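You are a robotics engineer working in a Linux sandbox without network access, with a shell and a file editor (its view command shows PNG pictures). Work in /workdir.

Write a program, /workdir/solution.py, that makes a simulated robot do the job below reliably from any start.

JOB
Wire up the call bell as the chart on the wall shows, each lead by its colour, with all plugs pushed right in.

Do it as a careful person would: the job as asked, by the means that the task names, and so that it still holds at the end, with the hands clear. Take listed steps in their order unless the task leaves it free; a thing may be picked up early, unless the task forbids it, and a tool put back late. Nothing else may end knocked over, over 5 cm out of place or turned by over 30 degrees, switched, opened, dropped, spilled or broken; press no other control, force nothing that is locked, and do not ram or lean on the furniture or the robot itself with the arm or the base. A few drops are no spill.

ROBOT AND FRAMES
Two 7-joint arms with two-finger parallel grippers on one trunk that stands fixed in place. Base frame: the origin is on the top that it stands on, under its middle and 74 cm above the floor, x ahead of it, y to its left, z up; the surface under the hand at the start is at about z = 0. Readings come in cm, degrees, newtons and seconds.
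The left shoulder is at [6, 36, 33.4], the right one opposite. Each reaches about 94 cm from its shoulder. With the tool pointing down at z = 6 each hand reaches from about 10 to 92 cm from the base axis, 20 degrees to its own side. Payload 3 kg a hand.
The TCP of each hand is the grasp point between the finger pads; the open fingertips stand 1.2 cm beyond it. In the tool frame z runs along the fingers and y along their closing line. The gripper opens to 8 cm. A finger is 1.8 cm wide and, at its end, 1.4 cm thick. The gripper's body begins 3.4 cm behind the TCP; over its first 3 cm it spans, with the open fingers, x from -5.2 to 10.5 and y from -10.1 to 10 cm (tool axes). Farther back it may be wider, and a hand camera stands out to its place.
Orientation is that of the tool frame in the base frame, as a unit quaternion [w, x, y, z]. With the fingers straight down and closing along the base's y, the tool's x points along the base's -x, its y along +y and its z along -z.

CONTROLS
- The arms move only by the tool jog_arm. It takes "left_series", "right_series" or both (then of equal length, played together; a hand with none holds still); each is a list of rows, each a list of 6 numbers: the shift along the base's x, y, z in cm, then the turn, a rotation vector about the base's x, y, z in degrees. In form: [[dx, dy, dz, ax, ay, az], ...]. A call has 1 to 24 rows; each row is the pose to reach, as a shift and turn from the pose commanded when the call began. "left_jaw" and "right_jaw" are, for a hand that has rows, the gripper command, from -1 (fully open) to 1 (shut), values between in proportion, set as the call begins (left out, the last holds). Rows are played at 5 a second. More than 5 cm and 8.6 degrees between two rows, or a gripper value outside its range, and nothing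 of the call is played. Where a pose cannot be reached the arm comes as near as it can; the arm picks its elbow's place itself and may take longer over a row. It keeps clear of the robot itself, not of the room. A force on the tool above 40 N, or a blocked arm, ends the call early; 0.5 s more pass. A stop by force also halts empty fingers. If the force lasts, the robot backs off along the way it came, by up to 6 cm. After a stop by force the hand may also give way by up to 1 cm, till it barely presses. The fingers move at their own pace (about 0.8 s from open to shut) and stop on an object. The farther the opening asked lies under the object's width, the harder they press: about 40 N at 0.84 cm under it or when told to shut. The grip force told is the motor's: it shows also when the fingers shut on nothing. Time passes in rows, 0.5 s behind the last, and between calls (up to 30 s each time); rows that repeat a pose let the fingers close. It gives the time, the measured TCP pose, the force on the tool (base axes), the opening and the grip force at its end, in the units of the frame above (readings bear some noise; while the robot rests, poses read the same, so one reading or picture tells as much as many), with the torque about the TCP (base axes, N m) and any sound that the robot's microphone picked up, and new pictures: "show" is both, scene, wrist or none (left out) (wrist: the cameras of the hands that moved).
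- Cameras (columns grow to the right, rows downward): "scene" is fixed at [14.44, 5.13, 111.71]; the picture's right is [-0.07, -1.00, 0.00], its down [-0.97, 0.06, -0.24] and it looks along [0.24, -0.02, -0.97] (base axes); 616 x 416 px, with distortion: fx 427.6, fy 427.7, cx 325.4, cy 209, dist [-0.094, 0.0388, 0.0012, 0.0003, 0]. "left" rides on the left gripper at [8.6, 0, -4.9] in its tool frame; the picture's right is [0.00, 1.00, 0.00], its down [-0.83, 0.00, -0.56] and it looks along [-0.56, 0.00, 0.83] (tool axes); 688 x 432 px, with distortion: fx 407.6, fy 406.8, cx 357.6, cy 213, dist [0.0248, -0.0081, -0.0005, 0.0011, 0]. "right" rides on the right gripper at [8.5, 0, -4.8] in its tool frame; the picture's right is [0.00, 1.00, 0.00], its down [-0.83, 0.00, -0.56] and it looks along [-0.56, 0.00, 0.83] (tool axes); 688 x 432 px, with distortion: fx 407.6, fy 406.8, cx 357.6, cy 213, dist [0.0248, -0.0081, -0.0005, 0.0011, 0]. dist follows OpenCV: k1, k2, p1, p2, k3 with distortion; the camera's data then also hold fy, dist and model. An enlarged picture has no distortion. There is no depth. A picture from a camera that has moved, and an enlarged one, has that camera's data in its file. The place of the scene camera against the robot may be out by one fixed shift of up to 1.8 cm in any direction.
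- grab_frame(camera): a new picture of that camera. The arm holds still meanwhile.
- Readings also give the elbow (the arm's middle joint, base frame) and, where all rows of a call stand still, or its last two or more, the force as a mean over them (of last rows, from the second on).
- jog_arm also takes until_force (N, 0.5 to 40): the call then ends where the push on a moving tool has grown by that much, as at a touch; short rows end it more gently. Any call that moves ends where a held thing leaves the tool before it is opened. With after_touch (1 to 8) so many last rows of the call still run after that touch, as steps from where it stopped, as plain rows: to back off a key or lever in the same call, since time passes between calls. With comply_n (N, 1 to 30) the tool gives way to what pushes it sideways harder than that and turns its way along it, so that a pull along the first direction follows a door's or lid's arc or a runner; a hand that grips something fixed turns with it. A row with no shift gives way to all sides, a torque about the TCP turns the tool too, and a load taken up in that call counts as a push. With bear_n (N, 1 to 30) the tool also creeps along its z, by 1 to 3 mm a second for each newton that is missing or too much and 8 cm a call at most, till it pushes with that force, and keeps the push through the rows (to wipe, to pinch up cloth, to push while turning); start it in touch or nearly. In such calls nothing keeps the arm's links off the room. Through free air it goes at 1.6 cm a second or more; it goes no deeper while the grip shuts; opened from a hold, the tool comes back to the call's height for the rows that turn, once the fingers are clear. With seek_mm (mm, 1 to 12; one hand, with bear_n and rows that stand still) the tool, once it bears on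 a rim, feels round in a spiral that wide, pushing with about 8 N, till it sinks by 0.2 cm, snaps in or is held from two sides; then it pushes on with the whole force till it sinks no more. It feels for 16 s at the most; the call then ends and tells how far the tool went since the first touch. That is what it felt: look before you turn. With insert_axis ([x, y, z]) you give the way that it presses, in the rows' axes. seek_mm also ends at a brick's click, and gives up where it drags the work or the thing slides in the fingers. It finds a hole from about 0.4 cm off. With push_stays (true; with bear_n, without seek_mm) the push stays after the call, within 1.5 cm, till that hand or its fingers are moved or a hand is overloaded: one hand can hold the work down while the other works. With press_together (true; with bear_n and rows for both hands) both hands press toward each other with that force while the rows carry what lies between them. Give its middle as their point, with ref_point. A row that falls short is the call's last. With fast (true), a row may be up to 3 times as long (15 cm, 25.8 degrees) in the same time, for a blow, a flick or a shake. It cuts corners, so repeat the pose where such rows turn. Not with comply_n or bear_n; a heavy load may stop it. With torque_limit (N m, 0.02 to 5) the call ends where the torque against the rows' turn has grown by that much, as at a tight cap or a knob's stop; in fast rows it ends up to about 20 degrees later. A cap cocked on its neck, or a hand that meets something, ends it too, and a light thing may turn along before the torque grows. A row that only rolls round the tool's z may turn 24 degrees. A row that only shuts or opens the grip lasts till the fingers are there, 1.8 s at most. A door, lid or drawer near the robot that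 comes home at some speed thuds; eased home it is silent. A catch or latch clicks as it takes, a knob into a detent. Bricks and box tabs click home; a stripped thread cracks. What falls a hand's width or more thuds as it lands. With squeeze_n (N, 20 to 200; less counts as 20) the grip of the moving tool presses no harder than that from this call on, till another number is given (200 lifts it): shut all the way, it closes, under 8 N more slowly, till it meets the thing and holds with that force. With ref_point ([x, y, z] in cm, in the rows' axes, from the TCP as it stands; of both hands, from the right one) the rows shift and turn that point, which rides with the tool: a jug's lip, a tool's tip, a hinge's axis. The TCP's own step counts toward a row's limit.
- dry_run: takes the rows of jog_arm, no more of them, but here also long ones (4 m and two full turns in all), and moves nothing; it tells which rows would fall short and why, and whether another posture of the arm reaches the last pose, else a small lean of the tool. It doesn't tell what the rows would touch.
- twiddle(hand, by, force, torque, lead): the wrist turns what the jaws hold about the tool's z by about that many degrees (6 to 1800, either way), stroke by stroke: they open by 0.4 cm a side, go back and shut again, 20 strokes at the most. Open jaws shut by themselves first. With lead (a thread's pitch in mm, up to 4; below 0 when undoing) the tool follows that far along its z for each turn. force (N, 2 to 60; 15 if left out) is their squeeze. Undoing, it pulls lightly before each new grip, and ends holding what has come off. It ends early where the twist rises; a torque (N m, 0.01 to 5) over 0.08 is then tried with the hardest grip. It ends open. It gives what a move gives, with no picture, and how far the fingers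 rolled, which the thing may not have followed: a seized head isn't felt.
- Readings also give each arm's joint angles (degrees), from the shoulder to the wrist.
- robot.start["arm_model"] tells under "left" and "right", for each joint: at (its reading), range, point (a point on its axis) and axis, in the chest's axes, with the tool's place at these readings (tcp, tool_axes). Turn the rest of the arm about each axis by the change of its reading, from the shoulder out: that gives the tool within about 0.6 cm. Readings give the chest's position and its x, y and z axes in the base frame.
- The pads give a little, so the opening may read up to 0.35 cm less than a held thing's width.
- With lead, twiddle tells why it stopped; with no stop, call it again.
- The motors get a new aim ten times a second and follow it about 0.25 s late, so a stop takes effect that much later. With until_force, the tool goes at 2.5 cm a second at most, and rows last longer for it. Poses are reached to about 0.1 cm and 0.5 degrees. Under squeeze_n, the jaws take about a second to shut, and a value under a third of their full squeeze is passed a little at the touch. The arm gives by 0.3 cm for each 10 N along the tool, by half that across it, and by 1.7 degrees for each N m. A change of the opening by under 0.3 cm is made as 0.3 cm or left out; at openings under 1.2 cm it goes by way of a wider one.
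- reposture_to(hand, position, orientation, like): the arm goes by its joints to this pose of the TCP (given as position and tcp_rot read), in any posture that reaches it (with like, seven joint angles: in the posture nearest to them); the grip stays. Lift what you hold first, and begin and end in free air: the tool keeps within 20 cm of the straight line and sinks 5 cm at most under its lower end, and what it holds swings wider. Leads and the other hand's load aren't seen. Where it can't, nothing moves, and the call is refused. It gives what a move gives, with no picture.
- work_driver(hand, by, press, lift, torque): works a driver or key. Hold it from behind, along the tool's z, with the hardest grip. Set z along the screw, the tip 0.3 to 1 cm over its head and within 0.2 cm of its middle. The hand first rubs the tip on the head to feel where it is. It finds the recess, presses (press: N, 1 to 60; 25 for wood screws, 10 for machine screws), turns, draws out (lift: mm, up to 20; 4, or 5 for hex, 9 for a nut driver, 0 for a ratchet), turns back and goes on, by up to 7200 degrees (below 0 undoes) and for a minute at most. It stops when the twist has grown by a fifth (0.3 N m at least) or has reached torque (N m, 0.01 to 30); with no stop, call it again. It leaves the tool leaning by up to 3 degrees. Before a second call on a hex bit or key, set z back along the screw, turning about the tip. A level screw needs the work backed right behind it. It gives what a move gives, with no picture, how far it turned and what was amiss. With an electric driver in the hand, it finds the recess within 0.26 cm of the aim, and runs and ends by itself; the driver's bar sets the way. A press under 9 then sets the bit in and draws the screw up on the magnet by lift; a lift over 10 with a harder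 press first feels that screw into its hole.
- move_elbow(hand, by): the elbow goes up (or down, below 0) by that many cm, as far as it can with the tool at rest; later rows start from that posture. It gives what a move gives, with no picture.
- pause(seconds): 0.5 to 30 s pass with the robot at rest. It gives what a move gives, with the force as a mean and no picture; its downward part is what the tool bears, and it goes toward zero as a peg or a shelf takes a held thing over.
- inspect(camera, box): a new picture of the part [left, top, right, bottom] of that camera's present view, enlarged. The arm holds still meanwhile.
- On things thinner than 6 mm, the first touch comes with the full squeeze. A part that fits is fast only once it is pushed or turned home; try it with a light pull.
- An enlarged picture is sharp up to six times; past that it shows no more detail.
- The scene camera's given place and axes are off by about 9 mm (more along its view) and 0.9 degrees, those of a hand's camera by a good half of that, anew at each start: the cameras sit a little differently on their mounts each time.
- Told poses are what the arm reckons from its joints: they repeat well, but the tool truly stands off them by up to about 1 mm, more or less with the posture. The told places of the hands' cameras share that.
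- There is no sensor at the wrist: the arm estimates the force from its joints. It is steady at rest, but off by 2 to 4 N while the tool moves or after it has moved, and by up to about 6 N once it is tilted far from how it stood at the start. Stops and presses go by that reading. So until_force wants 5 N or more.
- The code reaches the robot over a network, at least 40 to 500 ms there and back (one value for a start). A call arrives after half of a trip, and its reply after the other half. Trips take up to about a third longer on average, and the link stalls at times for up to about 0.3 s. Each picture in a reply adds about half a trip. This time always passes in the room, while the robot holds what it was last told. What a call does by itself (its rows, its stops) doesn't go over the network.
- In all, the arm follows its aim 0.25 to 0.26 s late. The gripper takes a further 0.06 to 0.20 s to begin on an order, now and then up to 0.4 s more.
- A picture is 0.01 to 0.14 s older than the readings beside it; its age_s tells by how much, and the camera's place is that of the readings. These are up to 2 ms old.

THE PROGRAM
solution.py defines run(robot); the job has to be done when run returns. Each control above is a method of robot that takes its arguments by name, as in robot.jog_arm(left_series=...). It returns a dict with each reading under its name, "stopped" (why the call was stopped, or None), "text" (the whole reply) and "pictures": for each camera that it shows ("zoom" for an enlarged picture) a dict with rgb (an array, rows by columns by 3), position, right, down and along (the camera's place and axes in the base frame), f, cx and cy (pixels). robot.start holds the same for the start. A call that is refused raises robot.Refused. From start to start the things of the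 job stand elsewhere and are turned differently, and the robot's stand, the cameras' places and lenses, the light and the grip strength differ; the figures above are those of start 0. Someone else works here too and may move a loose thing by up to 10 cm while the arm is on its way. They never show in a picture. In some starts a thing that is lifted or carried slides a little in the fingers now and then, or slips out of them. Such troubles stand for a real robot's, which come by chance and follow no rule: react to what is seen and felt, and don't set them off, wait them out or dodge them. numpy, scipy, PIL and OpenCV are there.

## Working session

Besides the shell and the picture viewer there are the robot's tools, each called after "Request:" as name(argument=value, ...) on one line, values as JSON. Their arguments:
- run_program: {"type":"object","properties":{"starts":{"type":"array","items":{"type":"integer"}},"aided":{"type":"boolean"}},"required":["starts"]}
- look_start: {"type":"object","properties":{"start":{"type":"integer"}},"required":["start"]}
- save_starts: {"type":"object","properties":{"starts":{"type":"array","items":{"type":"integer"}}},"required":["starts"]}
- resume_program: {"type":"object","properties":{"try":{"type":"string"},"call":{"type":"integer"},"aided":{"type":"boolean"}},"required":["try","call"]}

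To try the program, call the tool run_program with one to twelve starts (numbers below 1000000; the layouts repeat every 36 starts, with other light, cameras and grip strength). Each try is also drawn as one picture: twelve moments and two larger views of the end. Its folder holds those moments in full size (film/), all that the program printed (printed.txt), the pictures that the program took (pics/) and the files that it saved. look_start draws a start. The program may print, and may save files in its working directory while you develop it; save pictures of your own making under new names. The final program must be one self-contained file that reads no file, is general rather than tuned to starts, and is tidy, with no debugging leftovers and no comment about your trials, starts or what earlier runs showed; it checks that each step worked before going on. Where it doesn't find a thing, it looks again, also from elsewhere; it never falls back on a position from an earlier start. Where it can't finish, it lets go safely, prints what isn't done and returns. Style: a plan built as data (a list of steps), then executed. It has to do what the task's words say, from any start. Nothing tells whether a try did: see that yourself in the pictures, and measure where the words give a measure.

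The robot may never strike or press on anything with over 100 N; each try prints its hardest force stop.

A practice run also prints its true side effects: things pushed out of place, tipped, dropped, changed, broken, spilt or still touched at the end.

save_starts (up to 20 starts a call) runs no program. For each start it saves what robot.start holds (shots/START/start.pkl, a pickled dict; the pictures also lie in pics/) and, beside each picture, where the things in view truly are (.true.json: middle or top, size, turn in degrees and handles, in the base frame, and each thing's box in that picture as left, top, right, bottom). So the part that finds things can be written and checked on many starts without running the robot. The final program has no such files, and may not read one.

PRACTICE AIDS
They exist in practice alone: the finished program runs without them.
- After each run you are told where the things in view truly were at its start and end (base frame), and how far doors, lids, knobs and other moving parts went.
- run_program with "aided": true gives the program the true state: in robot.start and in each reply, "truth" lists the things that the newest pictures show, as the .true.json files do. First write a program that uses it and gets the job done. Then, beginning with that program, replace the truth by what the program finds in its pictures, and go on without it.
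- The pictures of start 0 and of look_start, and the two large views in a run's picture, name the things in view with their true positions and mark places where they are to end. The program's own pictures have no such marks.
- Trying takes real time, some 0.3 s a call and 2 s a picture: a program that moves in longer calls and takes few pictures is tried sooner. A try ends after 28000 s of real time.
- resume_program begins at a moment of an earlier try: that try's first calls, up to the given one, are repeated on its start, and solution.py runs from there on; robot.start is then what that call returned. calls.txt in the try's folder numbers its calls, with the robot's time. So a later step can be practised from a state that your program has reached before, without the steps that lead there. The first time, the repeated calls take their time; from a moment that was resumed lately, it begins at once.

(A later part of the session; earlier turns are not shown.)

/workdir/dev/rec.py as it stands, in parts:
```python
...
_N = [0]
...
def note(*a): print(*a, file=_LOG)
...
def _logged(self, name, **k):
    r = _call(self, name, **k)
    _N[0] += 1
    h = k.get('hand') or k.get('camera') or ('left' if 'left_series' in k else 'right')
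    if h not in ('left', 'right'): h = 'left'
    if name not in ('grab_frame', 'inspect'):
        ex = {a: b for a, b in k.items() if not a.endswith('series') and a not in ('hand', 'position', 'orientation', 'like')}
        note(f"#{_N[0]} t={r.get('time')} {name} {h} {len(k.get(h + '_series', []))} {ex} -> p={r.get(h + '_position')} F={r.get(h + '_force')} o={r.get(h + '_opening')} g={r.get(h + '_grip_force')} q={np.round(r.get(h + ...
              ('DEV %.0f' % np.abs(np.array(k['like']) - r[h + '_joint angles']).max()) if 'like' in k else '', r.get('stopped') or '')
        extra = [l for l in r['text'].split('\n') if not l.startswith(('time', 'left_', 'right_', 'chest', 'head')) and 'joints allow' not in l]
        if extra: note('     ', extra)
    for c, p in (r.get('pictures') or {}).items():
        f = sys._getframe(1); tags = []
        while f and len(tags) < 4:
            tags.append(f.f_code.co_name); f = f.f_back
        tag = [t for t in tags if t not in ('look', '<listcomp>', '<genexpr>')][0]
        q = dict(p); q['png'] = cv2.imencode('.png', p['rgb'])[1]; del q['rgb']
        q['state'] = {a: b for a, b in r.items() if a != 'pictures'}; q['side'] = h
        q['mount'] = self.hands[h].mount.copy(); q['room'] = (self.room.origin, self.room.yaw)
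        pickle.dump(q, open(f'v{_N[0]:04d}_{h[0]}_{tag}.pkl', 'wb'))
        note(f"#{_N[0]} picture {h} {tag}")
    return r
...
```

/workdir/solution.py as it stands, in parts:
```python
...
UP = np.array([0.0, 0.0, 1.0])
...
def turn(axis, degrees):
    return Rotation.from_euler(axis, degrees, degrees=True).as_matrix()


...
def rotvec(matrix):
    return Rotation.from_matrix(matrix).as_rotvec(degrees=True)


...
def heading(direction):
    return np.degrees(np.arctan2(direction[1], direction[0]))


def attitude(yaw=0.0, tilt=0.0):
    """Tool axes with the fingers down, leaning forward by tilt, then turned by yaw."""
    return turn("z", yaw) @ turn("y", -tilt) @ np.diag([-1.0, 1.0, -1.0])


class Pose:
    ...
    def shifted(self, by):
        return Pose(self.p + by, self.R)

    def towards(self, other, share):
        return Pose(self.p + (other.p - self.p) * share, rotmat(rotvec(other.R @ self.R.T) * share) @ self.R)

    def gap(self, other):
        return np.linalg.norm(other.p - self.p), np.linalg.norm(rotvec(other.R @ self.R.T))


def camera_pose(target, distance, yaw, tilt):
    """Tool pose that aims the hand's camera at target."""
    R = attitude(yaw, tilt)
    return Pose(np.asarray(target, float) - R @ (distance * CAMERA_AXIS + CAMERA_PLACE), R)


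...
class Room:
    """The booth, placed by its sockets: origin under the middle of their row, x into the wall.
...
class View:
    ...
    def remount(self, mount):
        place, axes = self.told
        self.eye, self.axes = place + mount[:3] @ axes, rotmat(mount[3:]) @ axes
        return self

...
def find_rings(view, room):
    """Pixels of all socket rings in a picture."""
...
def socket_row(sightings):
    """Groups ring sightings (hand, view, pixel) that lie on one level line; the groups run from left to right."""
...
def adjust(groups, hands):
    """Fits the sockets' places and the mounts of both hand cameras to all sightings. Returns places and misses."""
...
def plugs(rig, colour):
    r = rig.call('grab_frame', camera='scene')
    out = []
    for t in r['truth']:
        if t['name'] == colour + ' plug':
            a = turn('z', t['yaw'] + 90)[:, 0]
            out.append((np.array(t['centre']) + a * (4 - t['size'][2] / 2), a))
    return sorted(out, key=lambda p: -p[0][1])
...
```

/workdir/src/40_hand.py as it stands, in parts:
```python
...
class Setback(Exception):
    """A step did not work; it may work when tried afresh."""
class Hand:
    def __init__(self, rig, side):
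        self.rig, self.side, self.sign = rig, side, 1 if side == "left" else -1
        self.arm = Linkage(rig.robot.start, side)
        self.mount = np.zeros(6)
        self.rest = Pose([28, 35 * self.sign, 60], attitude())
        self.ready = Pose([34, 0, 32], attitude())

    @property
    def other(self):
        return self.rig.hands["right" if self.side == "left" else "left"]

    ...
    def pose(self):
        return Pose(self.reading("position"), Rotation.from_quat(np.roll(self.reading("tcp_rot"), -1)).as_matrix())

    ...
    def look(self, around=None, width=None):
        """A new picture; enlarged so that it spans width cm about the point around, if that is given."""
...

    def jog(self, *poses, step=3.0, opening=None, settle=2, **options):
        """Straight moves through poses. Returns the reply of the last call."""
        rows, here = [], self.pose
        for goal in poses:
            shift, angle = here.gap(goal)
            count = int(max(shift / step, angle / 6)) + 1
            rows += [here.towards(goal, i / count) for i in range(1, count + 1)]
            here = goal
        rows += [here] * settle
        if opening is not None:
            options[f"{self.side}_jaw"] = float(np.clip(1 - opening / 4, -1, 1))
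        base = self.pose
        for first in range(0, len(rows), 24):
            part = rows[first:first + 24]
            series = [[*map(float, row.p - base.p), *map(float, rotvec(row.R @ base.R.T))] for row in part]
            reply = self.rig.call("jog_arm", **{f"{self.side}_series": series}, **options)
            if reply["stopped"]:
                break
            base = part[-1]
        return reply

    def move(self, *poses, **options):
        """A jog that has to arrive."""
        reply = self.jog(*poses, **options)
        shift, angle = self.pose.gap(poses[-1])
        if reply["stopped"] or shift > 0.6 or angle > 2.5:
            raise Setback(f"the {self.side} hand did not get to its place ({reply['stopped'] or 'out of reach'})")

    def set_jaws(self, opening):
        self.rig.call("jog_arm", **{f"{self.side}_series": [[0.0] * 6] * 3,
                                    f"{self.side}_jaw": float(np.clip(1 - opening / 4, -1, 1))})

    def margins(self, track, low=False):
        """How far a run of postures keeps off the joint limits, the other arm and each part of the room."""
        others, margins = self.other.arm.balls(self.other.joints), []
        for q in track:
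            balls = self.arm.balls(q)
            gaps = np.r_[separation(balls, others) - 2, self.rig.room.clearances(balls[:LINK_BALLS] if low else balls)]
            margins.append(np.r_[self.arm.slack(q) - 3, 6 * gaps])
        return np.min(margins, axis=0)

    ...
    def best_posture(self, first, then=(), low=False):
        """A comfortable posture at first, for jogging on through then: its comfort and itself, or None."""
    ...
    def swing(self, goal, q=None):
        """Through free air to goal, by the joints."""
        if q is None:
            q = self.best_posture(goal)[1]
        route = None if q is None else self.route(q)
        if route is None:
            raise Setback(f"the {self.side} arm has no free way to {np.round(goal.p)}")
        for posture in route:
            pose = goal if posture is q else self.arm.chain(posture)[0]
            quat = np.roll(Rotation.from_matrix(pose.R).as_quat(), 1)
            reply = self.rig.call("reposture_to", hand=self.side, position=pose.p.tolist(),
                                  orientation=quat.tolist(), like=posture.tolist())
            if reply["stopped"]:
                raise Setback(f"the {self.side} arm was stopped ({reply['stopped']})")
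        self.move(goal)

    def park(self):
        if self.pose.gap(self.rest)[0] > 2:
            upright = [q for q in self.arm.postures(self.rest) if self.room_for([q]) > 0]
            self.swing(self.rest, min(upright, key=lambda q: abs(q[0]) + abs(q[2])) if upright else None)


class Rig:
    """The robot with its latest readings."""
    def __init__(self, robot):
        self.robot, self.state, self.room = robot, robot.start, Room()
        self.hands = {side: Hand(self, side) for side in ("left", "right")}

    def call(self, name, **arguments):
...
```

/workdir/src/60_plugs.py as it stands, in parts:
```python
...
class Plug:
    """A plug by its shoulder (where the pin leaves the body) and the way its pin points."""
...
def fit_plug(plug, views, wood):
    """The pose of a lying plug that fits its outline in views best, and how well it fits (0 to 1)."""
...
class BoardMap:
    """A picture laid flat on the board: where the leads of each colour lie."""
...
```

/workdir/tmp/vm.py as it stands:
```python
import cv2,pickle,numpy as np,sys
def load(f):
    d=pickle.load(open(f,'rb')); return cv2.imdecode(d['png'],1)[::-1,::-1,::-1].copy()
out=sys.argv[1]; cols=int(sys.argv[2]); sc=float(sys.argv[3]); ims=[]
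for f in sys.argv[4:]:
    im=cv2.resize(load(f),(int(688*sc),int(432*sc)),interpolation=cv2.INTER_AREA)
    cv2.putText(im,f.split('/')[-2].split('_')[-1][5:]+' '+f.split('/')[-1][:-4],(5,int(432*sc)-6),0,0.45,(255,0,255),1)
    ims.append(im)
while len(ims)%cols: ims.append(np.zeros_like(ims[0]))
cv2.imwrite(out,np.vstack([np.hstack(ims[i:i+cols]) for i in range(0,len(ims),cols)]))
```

```bash
cd /workdir; python - <<'EOF'
s=open('src/40_hand.py').read()
a=s.index('    def jog('); b=s.index('    def margins')
s=s[:a]+'''    def jog(self, *poses, step=3.0, opening=None, settle=2, **options):
        """Straight moves through poses. Returns the reply of the last call."""
        rows, here = [], self.aim
        for goal in poses:
            shift, angle = here.gap(goal)
            count = int(max(shift / step, angle / 6)) + 1
            rows += [here.towards(goal, i / count) for i in range(1, count + 1)]
            here = goal
        rows += [here] * settle
        if opening is not None:
            options[f"{self.side}_jaw"] = float(np.clip(1 - opening / 4, -1, 1))
        for first in range(0, len(rows), 24):
            part = rows[first:first + 24]
            series = [[*map(float, row.p - self.aim.p), *map(float, rotvec(row.R @ self.aim.R.T))] for row in part]
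            reply = self.rig.call("jog_arm", **{f"{self.side}_series": series}, **options)
            self.aim = self.pose if reply["stopped"] or "bear_n" in options else part[-1]
            if reply["stopped"]:
                break
        return reply

    def move(self, *poses, **options):
        """A jog that has to arrive."""
        for _ in range(2):
            reply = self.jog(*poses, **options)
            shift, angle = self.pose.gap(poses[-1])
            if reply["stopped"] or shift > 2.5 or angle > 6:
                break
            if shift < 0.3 and angle < 1.5:
                return
            self.aim, poses = self.pose, poses[-1:]
        raise Setback(f"the {self.side} hand did not get to its place ({reply['stopped'] or 'out of reach'})")

    def set_jaws(self, opening):
        return self.jog(opening=opening, settle=3)

'''+s[b:]
s=s.replace("        self.ready = Pose([34, 0, 32], attitude())\n","        self.ready = Pose([34, 0, 32], attitude())\n        self.aim = self.pose\n")
s=s.replace('''like=posture.tolist())
''','''like=posture.tolist())
            self.aim = self.pose if reply["stopped"] else pose
''')
s=s.replace('''        self.robot, self.state, self.room = robot, robot.start, Room()
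''','''        self.robot, self.state, self.room = robot, robot.start, Room()
''')
open('src/40_hand.py','w').write(s)
s=open('dev/rec.py').read()
s=s.replace('''        note(f"#{_N[0]} picture {h} {tag}")''','''        note(f"#{_N[0]} picture {h} {tag}")''')
open('dev/rec.py','w').write(s)
EOF
cat > dev/e6.py <<'EOF'
PAIRS = [('blue', 9, -1), ('blue', 3, 1), ('yellow', 10, -1), ('yellow', 5, 1), ('red', 7, -1), ('red', 2, 1), ('green', 6, -1), ('green', 4, 1), ('black', 1, -1), ('black', 0, 1)]
def survey(rig):
    sightings, overs = [], []
    for hand in rig.hands.values():
        hand.park()
    for hand in rig.hands.values():
        s = -hand.sign
        for y, d, yaw, tilt in [(14, 34, 0, 0), (16, 28, 35, 10), (8, 28, -30, 10), (2, 21, 0, 25), (20, 21, 0, 25)]:
            hand.swing(camera_pose([50, 4 + s * y, 5], d, s * yaw, tilt))
            v = hand.look()
            sightings += [(hand, v, p) for p in find_rings(v, rig.room)]
        hand.swing(Pose([28, 3 + s * 14, 26], attitude(0, 0)))
        overs.append((hand, hand.look()))
        hand.park()
    for _ in range(2):
        P, m = adjust(socket_row(sightings), rig.hands.values())
    rig.room = Room([P[:, 0].mean(), (P[0, 1] + P[-1, 1]) / 2, 0], heading(P[0] - P[-1]) - 90, 0)
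    note(np.round(P, 2).tolist(), m.std())
    loose = []
    for hand, v in overs:
        B = BoardMap(v.remount(hand.mount), rig.room)
        for c in B.shares:
            loose += [p for p in B.plugs(c) if all(np.linalg.norm(p.middle - o.middle) > 1.2 for o in loose)]
    return P, loose
def tell(rig, colour):
    note('   truth', [(t['centre'], t['yaw'], t['tilt'], t['foot_top_z']) for t in rig.state.get('truth', []) if t['name'] == colour + ' plug'])
def grip(p, roll=0, tilt=23):
    M = np.array([p.axis, p.side, p.top]).T @ turn('x', roll)
    return Pose(p.shoulder + M @ [-2.65, 0, 0.87], M @ attitude(0, tilt))
def over(h): return h.look()
def near(h): return h.look()
def after(h): return h.look()
def held(h): return h.look(h.pose.p - 0.6 * UP, 5)
def connect(rig, colour, place, pref, loose, offset):
    room = rig.room
    for attempt in range(3):
        mine = [p for p in loose if p.colour == colour]
        p = max(mine, key=lambda p: pref * p.shoulder[1])
        L = 1.0 if colour == 'black' else 3.0
        def options(p):
            out = []
            for h in rig.hands.values():
                st = rig.state; rig.state = dict(st); rig.state[h.other.side + '_joint angles'] = PARKED[h.other.side]
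                for roll, tilt in ((0, 23), (10 * h.sign, 25)):
                    g = grip(p, 0, tilt); home = grip(Plug(colour, place, room.inward), roll, tilt); front = home.shifted(-(L + .6) * room.inward)
                    c, q = h.best_posture(g.shifted(10 * UP), [g, g.shifted(7.5 * UP), front.shifted(3.5 * UP), front, home], low=True)
                    if q is not None: out.append((min(c, 20) - 8 * (roll != 0) - 0.1 * h.sign * place[1], h, q, roll, tilt))
                rig.state = st
            return sorted(out, key=lambda o: -o[0])
        o = options(p)
        h = o[0][1] if o else rig.hands['left' if p.shoulder[1] < 0 else 'right']
        h.other.park()
        h.swing(camera_pose(p.middle * [1, 1, 0] - [1, 0, 0], 29, 0, 0)); v1 = over(h); B = BoardMap(v1, room); tell(rig, colour)
        got = B.plugs(colour); note(colour, 'seen', [(np.round(k.shoulder, 1).tolist(), round(heading(k.axis))) for k in got])
        if not got: return
        p = min(got, key=lambda k: np.linalg.norm(k.middle - p.middle))
        o = options(p); note('options', [(round(k[0]), k[1].side, k[3]) for k in o])
        if not o: return
        _, h, q, roll, tilt = o[0]; h.other.park()
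        g = grip(p, 0, tilt)
        h.swing(g.shifted(10 * UP), q)
        h.move(g.shifted(4.5 * UP), opening=2.6); v2 = near(h)
        p2, fit = fit_plug(p, [v1, v2], B.wood); note('refit', np.round(p2.shoulder, 2), heading(p2.axis), np.degrees(p2.axis[2]), fit); tell(rig, colour)
        if fit < 0.7: note('MOVED'); h.move(g.shifted(14 * UP), opening=8); continue
        g = grip(p2, 0, tilt); home = grip(Plug(colour, place, room.inward), roll, tilt); front = home.shifted(-(L + .6) * room.inward + offset)
        h.move(g.shifted(2 * UP), g, step=1.0)
        h.set_jaws(0); held(h); tell(rig, colour)
        h.move(g.shifted(7.5 * UP)); held(h); tell(rig, colour)
        h.move(front.shifted(3.5 * UP), front); held(h); tell(rig, colour)
        r = h.jog(bear_n=28, seek_mm=4, insert_axis=room.inward.tolist())
        note('home', np.round(home.p, 2), 'offset', offset, 'miss', np.round(h.pose.p - home.p, 2)); held(h); tell(rig, colour)
        h.set_jaws(2.6)
        h.move(h.pose.shifted(5 * UP - 0.5 * room.inward)); after(h); tell(rig, colour)
        h.move(h.pose.shifted(7 * UP - 5 * room.inward), opening=8)
        loose.remove(min(mine, key=lambda k: np.linalg.norm(k.middle - p.middle)))
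        return
PARKED = {}
def run(robot):
    rig = Rig(robot); P, loose = survey(rig)
    for h in rig.hands.values(): PARKED[h.side] = h.joints
    rng = np.random.default_rng(int(robot.start['left_position'][0] * 100))
    for colour, k, pref in PAIRS:
        note('=====', colour, k)
        a = rng.uniform(0, 6.28); offset = np.round(rng.choice([0, 0, .15, .3]) * np.array([0, np.cos(a), np.sin(a)]), 2)
        try: connect(rig, colour, P[k], pref, loose, offset)
        except Setback as e:
            note('SETBACK', e); print(colour, k, e)
            for h in rig.hands.values():
                if h.pose.p[2] < 15: h.set_jaws(3); h.jog(h.pose.shifted([-3, 0, 12]))
    for h in rig.hands.values(): h.park()
EOF
cat src/*.py dev/rec.py dev/e6.py > solution.py
```

```text
(no output)
```

Request:
run_program(starts=[8,1], aided=true)

```text
start 8: the program ran to its end; ended at 312 s after 230 calls; force stops 2, the hardest at 60 N; side effects: none; picture: runs/009_start8/film.png
truly, at the start (base frame, cm): black lead middle [26.4, 25.8, 0.9]; black plug middle [38.0, 29.0, 1.3], turned -91.0 degrees; black plug middle [37.9, 22.2, 1.3], turned -91.0 degrees; green lead middle [28.0, 12.1, 0.9]; green plug middle [40.9, 14.3, 1.3], turned -95.0 degrees; green plug middle [40.2, 7.5, 1.3], turned -95.0 degrees; red lead middle [27.0, 0.6, 0.9]; red plug middle [39.9, 2.3, 1.3], turned -98.0 degrees; red plug middle [39.0, -4.4, 1.3], turned -98.0 degrees; yellow lead middle [28.5, -12.6, 0.9]; yellow plug middle [40.7, -8.1, 1.3], turned -85.0 degrees; yellow plug middle [41.3, -14.9, 1.3], turned -85.0 degrees; blue lead middle [24.3, -24.1, 0.8]; blue plug middle [36.8, -20.6, 1.3], turned -89.0 degrees; blue plug middle [36.9, -27.3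, 1.3], turned -89.0 degrees
truly, at the end (base frame, cm): black lead middle [37.7, 24.9, 3.0]; black plug middle [49.0, 30.5, 5.1], turned -91.0 degrees; black plug middle [49.0, 19.5, 5.1], turned -90.0 degrees; green lead middle [35.1, 7.4, 2.1]; green plug middle [50.0, 5.0, 5.1], turned -90.0 degrees; green plug middle [42.6, 3.7, 1.3], turned -85.0 degrees; red lead middle [40.4, 0.0, 3.3]; red plug middle [50.0, 14.0, 5.1], turned -89.0 degrees; red plug middle [50.0, -12.0, 5.1], turned -90.0 degrees; yellow lead middle [37.6, -1.6, 2.2]; yellow plug middle [50.0, 0.5, 5.1], turned -90.0 degrees; yellow plug middle [45.8, -14.8, 1.4], turned -136.0 degrees; blue lead middle [35.1, -22.2, 1.9]; blue plug middle [42.9, -16.2, 1.3], turned -86.0 degrees; blue plug middle [50.0, -21.0, 5.1], turned -90.0 degrees
blue 3 the left hand did not get to its place (stopped in row 3 (left hand): the force on the tool passed its limit at 50 N (the readings are from after the stop); the commanded pose is now the measured one)
yellow 10 the left hand did not get to its place (out of reach)
green 6 the right hand did not get to its place (stopped in row 4 (right hand): the force on the tool passed its limit at 60 N (the readings are from after the stop); the commanded pose is now the measured one)

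start 1: the program ran to its end; ended at 360 s after 254 calls; force stops 1, the hardest at 42 N; side effects: none; picture: runs/009_start1/film.png
truly, at the start (base frame, cm): black lead middle [34.1, 23.7, 0.9]; black plug middle [45.9, 26.1, 1.3], turned -95.0 degrees; black plug middle [45.3, 19.3, 1.3], turned -95.0 degrees; green lead middle [31.2, 9.0, 0.9]; green plug middle [42.9, 14.8, 1.3], turned -79.0 degrees; green plug middle [44.2, 8.1, 1.3], turned -79.0 degrees; red lead middle [21.9, -4.4, 0.8]; red plug middle [33.3, 2.3, 1.3], turned -74.0 degrees; red plug middle [34.8, -4.4, 1.3], turned -75.0 degrees; yellow lead middle [31.8, -5.8, 0.9]; yellow plug middle [43.2, 0.4, 1.3], turned -77.0 degrees; yellow plug middle [44.8, -6.2, 1.3], turned -77.0 degrees; blue lead middle [31.2, -23.6, 0.9]; blue plug middle [43.9, -20.6, 1.3], turned -92.0 degrees; blue plug middle [43.7, -27.4, 1.3], turned -92.0 degrees
truly, at the end (base frame, cm): black lead middle [36.2, 21.9, 2.0]; black plug middle [46.0, 26.2, 1.3], turned -95.0 degrees; black plug middle [49.0, 19.5, 5.1], turned -90.0 degrees; green lead middle [37.8, -1.6, 2.8]; green plug middle [50.0, 5.0, 5.1], turned -90.0 degrees; green plug middle [50.0, -7.5, 5.1], turned -90.0 degrees; red lead middle [39.8, 0.9, 2.7]; red plug middle [50.0, 14.0, 5.1], turned -90.0 degrees; red plug middle [50.0, -12.0, 5.1], turned -90.0 degrees; yellow lead middle [37.1, -16.8, 2.0]; yellow plug middle [44.6, -1.0, 1.3], turned -37.0 degrees; yellow plug middle [50.0, -25.5, 5.1], turned -90.0 degrees; blue lead middle [36.6, -13.3, 1.8]; blue plug middle [44.3, 1.3, 1.3], turned -57.0 degrees; blue plug middle [50.0, -21.0, 5.1], turned -90.0 degrees
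yellow 5 the left hand did not get to its place (stopped in row 3 (left hand): the force on the tool passed its limit at 42 N (the readings are from after the stop); the commanded pose is now the measured one)
```

```bash
cd /workdir; cat > tmp/lg.sh <<'EOF'
#!/bin/bash
# usage: lg.sh dir pattern [n]
sed -n "/^===== $2/,/^===== /p" $1/log.txt | grep -v ' picture ' | sed 's/ q=\[.*\]//' | cut -c1-${3:-230}
EOF
chmod +x tmp/lg.sh; for d in runs/009_start8 runs/009_start1; do grep -E "^=====|^home|SETBACK|MOVED|options|^      \[" $d/log.txt | cut -c1-330; done; tmp/lg.sh runs/009_start8 'blue 3'
```

```text
===== blue 9
options [(22, 'left', 0), (14, 'left', 10)]
      ['the left tool went since the first touch: [1.35, -0.06, -0.06]', 'heard: snap', 'stopped in row 2 (left hand): it sank and bears again, or is held from two sides; the commanded pose is now the measured one']
home [ 47.81 -20.98   5.9 ] offset [0.   0.13 0.08] miss [ 0.1  -0.02 -0.01]
===== blue 3
options [(19, 'left', 0), (11, 'left', 10)]
      ['stops so far: 1, the hardest at 50 N', 'stopped in row 3 (left hand): the force on the tool passed its limit at 50 N (the readings are from after the stop); the commanded pose is now the measured one']
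SETBACK the left hand did not get to its place (stopped in row 3 (left hand): the force on the tool passed its limit at 50 N (the readings are from after the stop); the commanded pose is now the measured one)
      ['stops so far: 1, the hardest at 50 N']
      ['stops so far: 1, the hardest at 50 N']
===== yellow 10
      ['stops so far: 1, the hardest at 50 N']
      ['stops so far: 1, the hardest at 50 N']
options [(23, 'left', 0), (15, 'left', 10), (-1, 'right', 0)]
      ['stops so far: 1, the hardest at 50 N']
      ['stops so far: 1, the hardest at 50 N']
      ['stops so far: 1, the hardest at 50 N']
      ['stops so far: 1, the hardest at 50 N']
      ['stops so far: 1, the hardest at 50 N']
SETBACK the left hand did not get to its place (out of reach)
      ['stops so far: 1, the hardest at 50 N']
      ['stops so far: 1, the hardest at 50 N']
===== yellow 5
      ['stops so far: 1, the hardest at 50 N']
      ['stops so far: 1, the hardest at 50 N']
options [(20, 'left', 0), (12, 'left', 10), (11, 'right', 0), (1, 'right', -10)]
      ['stops so far: 1, the hardest at 50 N']
      ['stops so far: 1, the hardest at 50 N']
      ['stops so far: 1, the hardest at 50 N']
      ['stops so far: 1, the hardest at 50 N']
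      ['stops so far: 1, the hardest at 50 N']
      ['stops so far: 1, the hardest at 50 N']
      ['stops so far: 1, the hardest at 50 N']
      ['the left tool went since the first touch: [1.26, -0.03, 0.04]', 'heard: snap', 'stops so far: 1, the hardest at 50 N', 'stopped in row 2 (left hand): it sank and bears again, or is held from two sides; the commanded pose is now the measured one']
home [47.85  0.52  5.92] offset [ 0. -0.  0.] miss [ 0.05 -0.    0.01]
      ['stops so far: 1, the hardest at 50 N']
      ['stops so far: 1, the hardest at 50 N']
      ['stops so far: 1, the hardest at 50 N']
===== red 7
      ['stops so far: 1, the hardest at 50 N']
      ['stops so far: 1, the hardest at 50 N']
options [(21, 'left', 0), (15, 'right', 0), (13, 'left', 10), (7, 'right', -10)]
      ['stops so far: 1, the hardest at 50 N']
      ['stops so far: 1, the hardest at 50 N']
      ['stops so far: 1, the hardest at 50 N']
      ['stops so far: 1, the hardest at 50 N']
      ['stops so far: 1, the hardest at 50 N']
      ['stops so far: 1, the hardest at 50 N']
      ['stops so far: 1, the hardest at 50 N']
      ['the left tool went since the first touch: [1.96, -0.03, 0.02]', 'heard: snap', 'stops so far: 1, the hardest at 50 N', 'stopped in row 2 (left hand): it sank and bears again, or is held from two sides; the commanded pose is now the measured one']
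home [ 47.84 -11.96   5.9 ] offset [ 0. -0.  0.] miss [ 0.13 -0.06  0.06]
      ['stops so far: 1, the hardest at 50 N']
      ['stops so far: 1, the hardest at 50 N']
      ['stops so far: 1, the hardest at 50 N']
===== red 2
      ['stops so far: 1, the hardest at 50 N']
      ['stops so far: 1, the hardest at 50 N']
      ['stops so far: 1, the hardest at 50 N']
      ['stops so far: 1, the hardest at 50 N']
options [(20, 'right', 0), (13, 'left', 0), (9, 'right', -10), (8, 'left', 10)]
      ['stops so far: 1, the hardest at 50 N']
      ['stops so far: 1, the hardest at 50 N']
      ['stops so far: 1, the hardest at 50 N']
      ['stops so far: 1, the hardest at 50 N']
      ['stops so far: 1, the hardest at 50 N']
      ['stops so far: 1, the hardest at 50 N']
      ['stops so far: 1, the hardest at 50 N']
      ['the right tool went since the first touch: [1.9, -0.05, 0.09]', 'heard: snap', 'stops so far: 1, the hardest at 50 N', 'stopped in row 2 (right hand): it sank and bears again, or is held from two sides; the commanded pose is now the measured one']
home [47.87 14.03  5.93] offset [0. 0. 0.] miss [ 0.11 -0.04  0.03]
      ['stops so far: 1, the hardest at 50 N']
      ['stops so far: 1, the hardest at 50 N']
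      ['stops so far: 1, the hardest at 50 N']
===== green 6
      ['stops so far: 1, the hardest at 50 N']
      ['stops so far: 1, the hardest at 50 N']
options [(19, 'right', 0), (12, 'left', 0), (11, 'right', -10), (2, 'left', 10)]
      ['stops so far: 1, the hardest at 50 N']
      ['stops so far: 1, the hardest at 50 N']
      ['stops so far: 1, the hardest at 50 N']
      ['stops so far: 1, the hardest at 50 N']
      ['stops so far: 1, the hardest at 50 N']
      ['stops so far: 1, the hardest at 50 N']
      ['stops so far: 2, the hardest at 60 N', 'stopped in row 4 (right hand): the force on the tool passed its limit at 60 N (the readings are from after the stop); the commanded pose is now the measured one']
SETBACK the right hand did not get to its place (stopped in row 4 (right hand): the force on the tool passed its limit at 60 N (the readings are from after the stop); the commanded pose is now the measured one)
      ['stops so far: 2, the hardest at 60 N']
      ['stops so far: 2, the hardest at 60 N']
===== green 4
      ['stops so far: 2, the hardest at 60 N']
      ['stops so far: 2, the hardest at 60 N']
options [(21, 'right', 0), (13, 'right', -10), (9, 'left', 0), (0, 'left', 10)]
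      ['stops so far: 2, the hardest at 60 N']
      ['stops so far: 2, the hardest at 60 N']
      ['stops so far: 2, the hardest at 60 N']
      ['stops so far: 2, the hardest at 60 N']
      ['stops so far: 2, the hardest at 60 N']
      ['stops so far: 2, the hardest at 60 N']
      ['stops so far: 2, the hardest at 60 N']
      ['the right tool went since the first touch: [1.88, 0.0, 0.08]', 'heard: snap', 'stops so far: 2, the hardest at 60 N', 'stopped in row 2 (right hand): it sank and bears again, or is held from two sides; the commanded pose is now the measured one']
home [47.86  5.04  5.92] offset [0. 0. 0.] miss [ 0.13 -0.02  0.06]
      ['stops so far: 2, the hardest at 60 N']
      ['stops so far: 2, the hardest at 60 N']
      ['stops so far: 2, the hardest at 60 N']
===== black 1
      ['stops so far: 2, the hardest at 60 N']
      ['stops so far: 2, the hardest at 60 N']
options [(22, 'right', 0), (14, 'right', -10)]
      ['stops so far: 2, the hardest at 60 N']
      ['stops so far: 2, the hardest at 60 N']
      ['stops so far: 2, the hardest at 60 N']
      ['stops so far: 2, the hardest at 60 N']
      ['stops so far: 2, the hardest at 60 N']
      ['stops so far: 2, the hardest at 60 N']
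      ['stops so far: 2, the hardest at 60 N']
      ['the right tool went since the first touch: [0.6, 0.03, -0.07]', 'heard: snap', 'stops so far: 2, the hardest at 60 N', 'stopped in row 2 (right hand): it sank and bears again, or is held from two sides; the commanded pose is now the measured one']
home [47.89 19.52  5.93] offset [ 0.   -0.11  0.1 ] miss [ 0.   -0.01  0.02]
      ['stops so far: 2, the hardest at 60 N']
      ['stops so far: 2, the hardest at 60 N']
      ['stops so far: 2, the hardest at 60 N']
===== black 0
      ['stops so far: 2, the hardest at 60 N']
      ['stops so far: 2, the hardest at 60 N']
options [(23, 'right', 0), (15, 'right', -10)]
      ['stops so far: 2, the hardest at 60 N']
      ['stops so far: 2, the hardest at 60 N']
      ['stops so far: 2, the hardest at 60 N']
      ['stops so far: 2, the hardest at 60 N']
      ['stops so far: 2, the hardest at 60 N']
      ['stops so far: 2, the hardest at 60 N']
      ['stops so far: 2, the hardest at 60 N']
      ['the right tool went since the first touch: [0.7, 0.0, 0.07]', 'heard: snap', 'stops so far: 2, the hardest at 60 N', 'stopped in row 2 (right hand): it sank and bears again, or is held from two sides; the commanded pose is now the measured one']
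home [47.92 30.56  5.91] offset [ 0.  0. -0.] miss [ 0.26 -0.01 -0.02]
      ['stops so far: 2, the hardest at 60 N']
      ['stops so far: 2, the hardest at 60 N']
      ['stops so far: 2, the hardest at 60 N']
      ['stops so far: 2, the hardest at 60 N']
      ['stops so far: 2, the hardest at 60 N']
      ['stops so far: 2, the hardest at 60 N']
===== blue 9
options [(22, 'left', 0), (14, 'left', 10)]
      ['the left tool went since the first touch: [2.06, -0.04, 0.21]', 'heard: snap', 'stopped in row 2 (left hand): it sank and bears again, or is held from two sides; the commanded pose is now the measured one']
home [ 47.81 -20.94   6.07] offset [ 0.    0.08 -0.13] miss [ 0.22 -0.06  0.07]
===== blue 3
options [(19, 'left', 0), (11, 'left', 10), (9, 'right', 0), (-1, 'right', -10)]
      ['the left tool went since the first touch: [2.63, -0.02, 1.35]', 'stopped in row 2 (left hand): it sank and bears again, or is held from two sides; the commanded pose is now the measured one']
home [47.89  9.53  6.07] offset [0.   0.3  0.01] miss [1.31 0.25 1.42]
===== yellow 10
options [(23, 'left', 0), (15, 'left', 10), (7, 'right', 0), (-3, 'right', -10)]
      ['the left tool went since the first touch: [2.92, -0.04, 0.19]', 'heard: snap', 'stopped in row 2 (left hand): it sank and bears again, or is held from two sides; the commanded pose is now the measured one']
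home [ 47.78 -25.41   6.06] offset [ 0. -0.  0.] miss [ 0.34 -0.07  0.03]
===== yellow 5
options [(20, 'left', 0), (13, 'right', 0), (12, 'left', 10), (2, 'right', -10)]
      ['stops so far: 1, the hardest at 42 N', 'stopped in row 3 (left hand): the force on the tool passed its limit at 42 N (the readings are from after the stop); the commanded pose is now the measured one']
SETBACK the left hand did not get to its place (stopped in row 3 (left hand): the force on the tool passed its limit at 42 N (the readings are from after the stop); the commanded pose is now the measured one)
      ['stops so far: 1, the hardest at 42 N']
      ['stops so far: 1, the hardest at 42 N']
===== red 7
      ['stops so far: 1, the hardest at 42 N']
      ['stops so far: 1, the hardest at 42 N']
options [(19, 'left', 0), (7, 'left', 10), (2, 'right', 0)]
      ['stops so far: 1, the hardest at 42 N']
      ['stops so far: 1, the hardest at 42 N']
      ['stops so far: 1, the hardest at 42 N']
      ['stops so far: 1, the hardest at 42 N']
      ['stops so far: 1, the hardest at 42 N']
      ['stops so far: 1, the hardest at 42 N']
      ['stops so far: 1, the hardest at 42 N']
      ['the left tool went since the first touch: [3.2, -0.13, 0.21]', 'heard: snap', 'stops so far: 1, the hardest at 42 N', 'stopped in row 2 (left hand): it sank and bears again, or is held from two sides; the commanded pose is now the measured one']
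home [ 47.84 -11.95   6.05] offset [ 0.    0.1  -0.11] miss [ 0.1  -0.04  0.1 ]
      ['stops so far: 1, the hardest at 42 N']
      ['stops so far: 1, the hardest at 42 N']
      ['stops so far: 1, the hardest at 42 N']
===== red 2
      ['stops so far: 1, the hardest at 42 N']
      ['stops so far: 1, the hardest at 42 N']
      ['stops so far: 1, the hardest at 42 N']
      ['stops so far: 1, the hardest at 42 N']
options [(11, 'right', 0), (3, 'left', 0), (-8, 'left', 10)]
      ['stops so far: 1, the hardest at 42 N']
      ['stops so far: 1, the hardest at 42 N']
      ['stops so far: 1, the hardest at 42 N']
      ['stops so far: 1, the hardest at 42 N']
      ['stops so far: 1, the hardest at 42 N']
      ['stops so far: 1, the hardest at 42 N']
      ['stops so far: 1, the hardest at 42 N']
      ['the right tool went since the first touch: [2.02, -0.05, 0.08]', 'heard: snap', 'stops so far: 1, the hardest at 42 N', 'stopped in row 2 (right hand): it sank and bears again, or is held from two sides; the commanded pose is now the measured one']
home [47.9  14.04  6.07] offset [0. 0. 0.] miss [ 0.25 -0.08  0.05]
      ['stops so far: 1, the hardest at 42 N']
      ['stops so far: 1, the hardest at 42 N']
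      ['stops so far: 1, the hardest at 42 N']
===== green 6
      ['stops so far: 1, the hardest at 42 N']
      ['stops so far: 1, the hardest at 42 N']
      ['stops so far: 1, the hardest at 42 N']
      ['stops so far: 1, the hardest at 42 N']
      ['stops so far: 1, the hardest at 42 N']
options [(21, 'left', 0), (19, 'right', 0), (12, 'left', 10), (11, 'right', -10)]
      ['stops so far: 1, the hardest at 42 N']
      ['stops so far: 1, the hardest at 42 N']
      ['stops so far: 1, the hardest at 42 N']
      ['stops so far: 1, the hardest at 42 N']
      ['stops so far: 1, the hardest at 42 N']
      ['stops so far: 1, the hardest at 42 N']
      ['stops so far: 1, the hardest at 42 N']
      ['the left tool went since the first touch: [2.07, -0.04, 0.02]', 'heard: snap', 'stops so far: 1, the hardest at 42 N', 'stopped in row 2 (left hand): it sank and bears again, or is held from two sides; the commanded pose is now the measured one']
home [47.83 -7.45  6.07] offset [ 0.  0. -0.] miss [ 0.28 -0.05  0.03]
      ['stops so far: 1, the hardest at 42 N']
      ['stops so far: 1, the hardest at 42 N']
      ['stops so far: 1, the hardest at 42 N']
===== green 4
      ['stops so far: 1, the hardest at 42 N']
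      ['stops so far: 1, the hardest at 42 N']
      ['stops so far: 1, the hardest at 42 N']
      ['stops so far: 1, the hardest at 42 N']
options [(21, 'right', 0), (16, 'left', 0), (13, 'right', -10), (9, 'left', 10)]
      ['stops so far: 1, the hardest at 42 N']
      ['stops so far: 1, the hardest at 42 N']
      ['stops so far: 1, the hardest at 42 N']
      ['stops so far: 1, the hardest at 42 N']
      ['stops so far: 1, the hardest at 42 N']
      ['stops so far: 1, the hardest at 42 N']
      ['stops so far: 1, the hardest at 42 N']
      ['the right tool went since the first touch: [2.21, -0.06, 0.07]', 'heard: snap', 'stops so far: 1, the hardest at 42 N', 'stopped in row 2 (right hand): it sank and bears again, or is held from two sides; the commanded pose is now the measured one']
home [47.88  5.04  6.07] offset [0.   0.   0.15] miss [ 0.47 -0.11  0.18]
      ['stops so far: 1, the hardest at 42 N']
      ['stops so far: 1, the hardest at 42 N']
      ['stops so far: 1, the hardest at 42 N']
===== black 1
      ['stops so far: 1, the hardest at 42 N']
      ['stops so far: 1, the hardest at 42 N']
options [(22, 'right', 0), (14, 'right', -10)]
      ['stops so far: 1, the hardest at 42 N']
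      ['stops so far: 1, the hardest at 42 N']
      ['stops so far: 1, the hardest at 42 N']
      ['stops so far: 1, the hardest at 42 N']
      ['stops so far: 1, the hardest at 42 N']
      ['stops so far: 1, the hardest at 42 N']
      ['stops so far: 1, the hardest at 42 N']
      ['the right tool went since the first touch: [0.99, -0.26, -0.31]', 'heard: snap', 'stops so far: 1, the hardest at 42 N', 'stopped in row 2 (right hand): it sank and bears again, or is held from two sides; the commanded pose is now the measured one']
home [47.92 19.53  6.06] offset [0.   0.15 0.26] miss [ 0.3  -0.07 -0.15]
      ['stops so far: 1, the hardest at 42 N']
      ['stops so far: 1, the hardest at 42 N']
      ['stops so far: 1, the hardest at 42 N']
===== black 0
      ['stops so far: 1, the hardest at 42 N']
      ['stops so far: 1, the hardest at 42 N']
options [(23, 'right', 0), (15, 'right', -10)]
      ['stops so far: 1, the hardest at 42 N']
      ['stops so far: 1, the hardest at 42 N']
      ['stops so far: 1, the hardest at 42 N']
MOVED
      ['stops so far: 1, the hardest at 42 N']
      ['stops so far: 1, the hardest at 42 N']
      ['stops so far: 1, the hardest at 42 N']
options [(23, 'right', 0), (15, 'right', -10)]
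      ['stops so far: 1, the hardest at 42 N']
      ['stops so far: 1, the hardest at 42 N']
      ['stops so far: 1, the hardest at 42 N']
MOVED
      ['stops so far: 1, the hardest at 42 N']
      ['stops so far: 1, the hardest at 42 N']
      ['stops so far: 1, the hardest at 42 N']
options [(23, 'right', 0), (15, 'right', -10)]
      ['stops so far: 1, the hardest at 42 N']
      ['stops so far: 1, the hardest at 42 N']
      ['stops so far: 1, the hardest at 42 N']
MOVED
      ['stops so far: 1, the hardest at 42 N']
      ['stops so far: 1, the hardest at 42 N']
      ['stops so far: 1, the hardest at 42 N']
      ['stops so far: 1, the hardest at 42 N']
===== blue 3
#69 t=94.4 reposture_to left 0 {} -> p=[27.07, -20.5, 19.14] F=[0.6, 0.0, 0.0] o=7.96 g=0.1 DEV 1 
#70 t=95.6 jog_arm left 3 {} -> p=[27.12, -20.5, 19.12] F=[0.6, 0.3, -0.2] o=7.96 g=0.0  
   truth [([42.3, -16.1, 1.3], -84.0, 90, [0.5, 2.1]), ([50.0, -21.0, 5.1], -90.0, 90, [4.4, 5.8])]
blue seen [([42.9, -16.0, 1.3], 6)]
options [(19, 'left', 0), (11, 'left', 10)]
#72 t=98.1 reposture_to left 0 {} -> p=[40.18, -16.31, 12.12] F=[-0.7, -0.7, 1.3] o=7.96 g=0.1 DEV 1 
#73 t=99.2 jog_arm left 3 {} -> p=[40.19, -16.3, 12.13] F=[-0.3, -0.7, 1.7] o=7.96 g=0.1  
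#74 t=100.6 jog_arm left 4 {'left_jaw': 0.35} -> p=[40.22, -16.3, 6.66] F=[1.4, -0.2, 0.7] o=2.63 g=0.1  
refit [ 42.91 -15.98   1.25] 5.82905326157994 0.5945776525190436 0.8927343701000963
   truth [([42.3, -16.1, 1.3], -84.0, 90, [0.5, 2.1]), ([50.0, -21.0, 5.1], -90.0, 90, [4.4, 5.8])]
#76 t=102.8 jog_arm left 7 {} -> p=[40.29, -16.59, 3.4] F=[-0.3, 3.0, 29.0] o=2.66 g=1.0  
#77 t=103.8 jog_arm left 4 {} -> p=[40.27, -16.65, 3.44] F=[0.0, -2.2, 4.3] o=2.63 g=0.1  stopped in row 3 (left hand): the force on the tool passed its limit at 50 N (the readings are from after the stop); the commanded pose is n
      ['stops so far: 1, the hardest at 50 N', 'stopped in row 3 (left hand): the force on the tool passed its limit at 50 N (the readings are from after the stop); the commanded pose is now the measured one']
SETBACK the left hand did not get to its place (stopped in row 3 (left hand): the force on the tool passed its limit at 50 N (the readings are from after the stop); the commanded pose is now the measured one)
#78 t=104.9 jog_arm left 3 {'left_jaw': 0.25} -> p=[40.27, -16.62, 3.43] F=[1.2, -2.0, 4.4] o=3.03 g=0.1  
      ['stops so far: 1, the hardest at 50 N']
#79 t=106.9 jog_arm left 7 {} -> p=[37.29, -16.57, 15.34] F=[1.8, 0.5, -0.2] o=3.03 g=0.1  
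      ['stops so far: 1, the hardest at 50 N']
===== yellow 10
```

View /workdir/runs/009_start8/film.png

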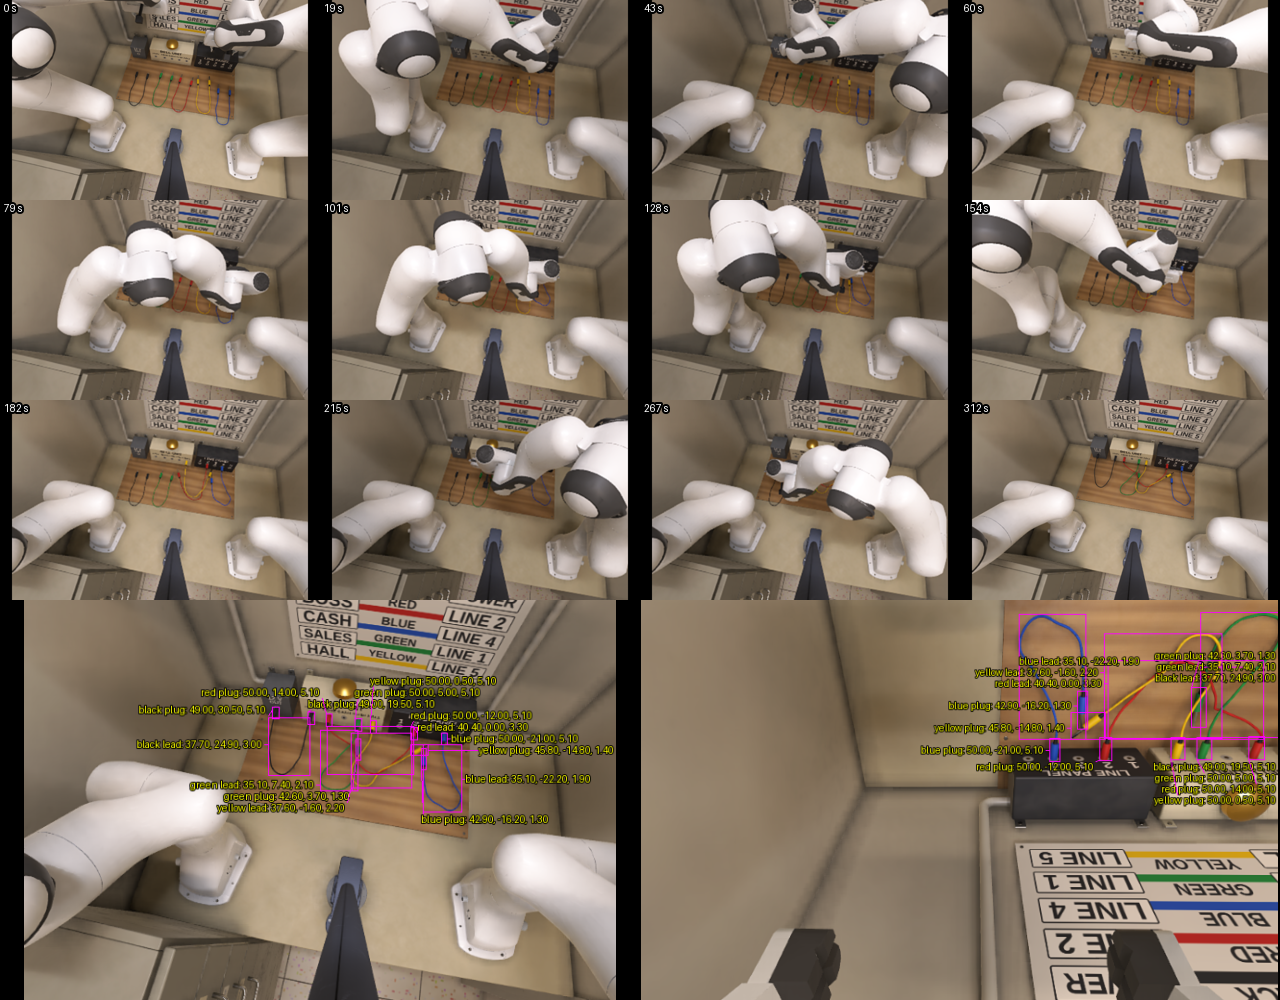

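```bash
cd /workdir; sed -i "s/'chest', 'head'))/'chest', 'head', 'stops so far'))/" dev/rec.py; sed -i "s/grep -v ' picture '/grep -v -e ' picture ' -e \"^      \\\\['stops so far[^']*'\\\\]\"/" tmp/lg.sh; tmp/lg.sh runs/009_start1 'blue 3' 200 | tail -22;  grep -o "o=1.[0-9]* g=[0-9.]*" runs/009_start1/log.txt | awk 'NR%5==0' | tr '\n' ';'; python tmp/vm.py tmp/m.png 8 0.29 runs/009_start1/v*_held.pkl runs/009_start8/v*_held.pkl
```

```text
options [(19, 'left', 0), (11, 'left', 10), (9, 'right', 0), (-1, 'right', -10)]
#73 t=101.8 reposture_to left 0 {} -> p=[42.19, -19.81, 12.19] F=[-0.5, 1.1, 0.7] o=7.97 g=0.0 DEV 0 
#74 t=103.0 jog_arm left 3 {} -> p=[42.19, -19.81, 12.21] F=[-0.3, 1.6, 0.7] o=7.97 g=0.0  
#75 t=104.3 jog_arm left 4 {'left_jaw': 0.35} -> p=[42.14, -19.9, 6.67] F=[-0.4, 1.6, 1.0] o=2.55 g=0.0  
refit [ 44.68 -20.59   1.35] -16.07294261005648 0.047625548571218645 0.8087040871441981
   truth [([44.1, -20.4, 1.3], -106.0, 90, [0.5, 2.1]), ([50.0, -21.0, 5.1], -90.0, 90, [4.4, 5.8])]
#77 t=106.7 jog_arm left 8 {} -> p=[42.18, -19.9, 2.42] F=[1.0, -0.9, 4.1] o=2.55 g=0.1  
#78 t=108.3 jog_arm left 3 {'left_jaw': 1.0} -> p=[42.05, -20.05, 2.54] F=[-0.5, -3.7, 5.4] o=1.28 g=41.0  
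   truth [([44.2, -20.5, 1.3], -102.0, 90, [0.6, 2.0]), ([50.0, -21.0, 5.1], -90.0, 91, [4.3, 5.9])]
#80 t=110.0 jog_arm left 5 {} -> p=[42.15, -19.83, 9.73] F=[-0.3, 1.6, -1.0] o=1.25 g=40.9  
   truth [([43.5, -20.3, 6.8], -111.0, 43, [3.8, 9.9]), ([50.0, -21.0, 5.1], -90.0, 89, [4.4, 5.9])]
#82 t=113.5 jog_arm left 14 {} -> p=[44.31, 9.86, 6.06] F=[1.8, 0.4, -0.1] o=1.25 g=41.0  
   truth [([45.8, 9.8, 3.2], -95.0, 45, [0.2, 6.2]), ([50.0, -21.0, 5.1], -90.0, 90, [4.4, 5.9])]
#84 t=120.0 jog_arm left 2 {'bear_n': 28, 'seek_mm': 4, 'insert_axis': [0.9999972780871197, -0.002333199166775286, -0.0]} -> p=[49.2, 9.78, 7.49] F=[-0.3, 2.1, 0.4] o=1.25 g=41.0  stopped in row 2 (le
      ['the left tool went since the first touch: [2.63, -0.02, 1.35]', 'stopped in row 2 (left hand): it sank and bears again, or is held from two sides; the commanded pose is now the measured one']
home [47.89  9.53  6.07] offset [0.   0.3  0.01] miss [1.31 0.25 1.42]
   truth [([49.5, 9.8, 4.1], -98.0, 11, [0.5, 7.6]), ([50.0, -21.0, 5.1], -90.0, 90, [4.4, 5.9])]
#86 t=121.7 jog_arm left 3 {'left_jaw': 0.35} -> p=[49.2, 9.78, 7.48] F=[1.1, 2.2, 0.3] o=2.64 g=0.1  
#87 t=123.0 jog_arm left 4 {} -> p=[48.72, 9.79, 12.48] F=[0.8, 2.4, -0.1] o=2.64 g=0.1  
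   truth [([47.8, 8.0, 1.4], -47.0, 82, [0.0, 2.7]), ([50.0, -21.0, 5.1], -90.0, 90, [4.4, 5.9])]
#89 t=124.8 jog_arm left 5 {'left_jaw': -1.0} -> p=[43.73, 9.81, 19.49] F=[0.5, -0.2, -1.6] o=8.0 g=0.2  
===== yellow 10
o=1.28 g=41.0;o=1.25 g=40.7;o=1.25 g=40.9;o=1.25 g=40.9;o=1.25 g=40.9;o=1.28 g=41.0;
```

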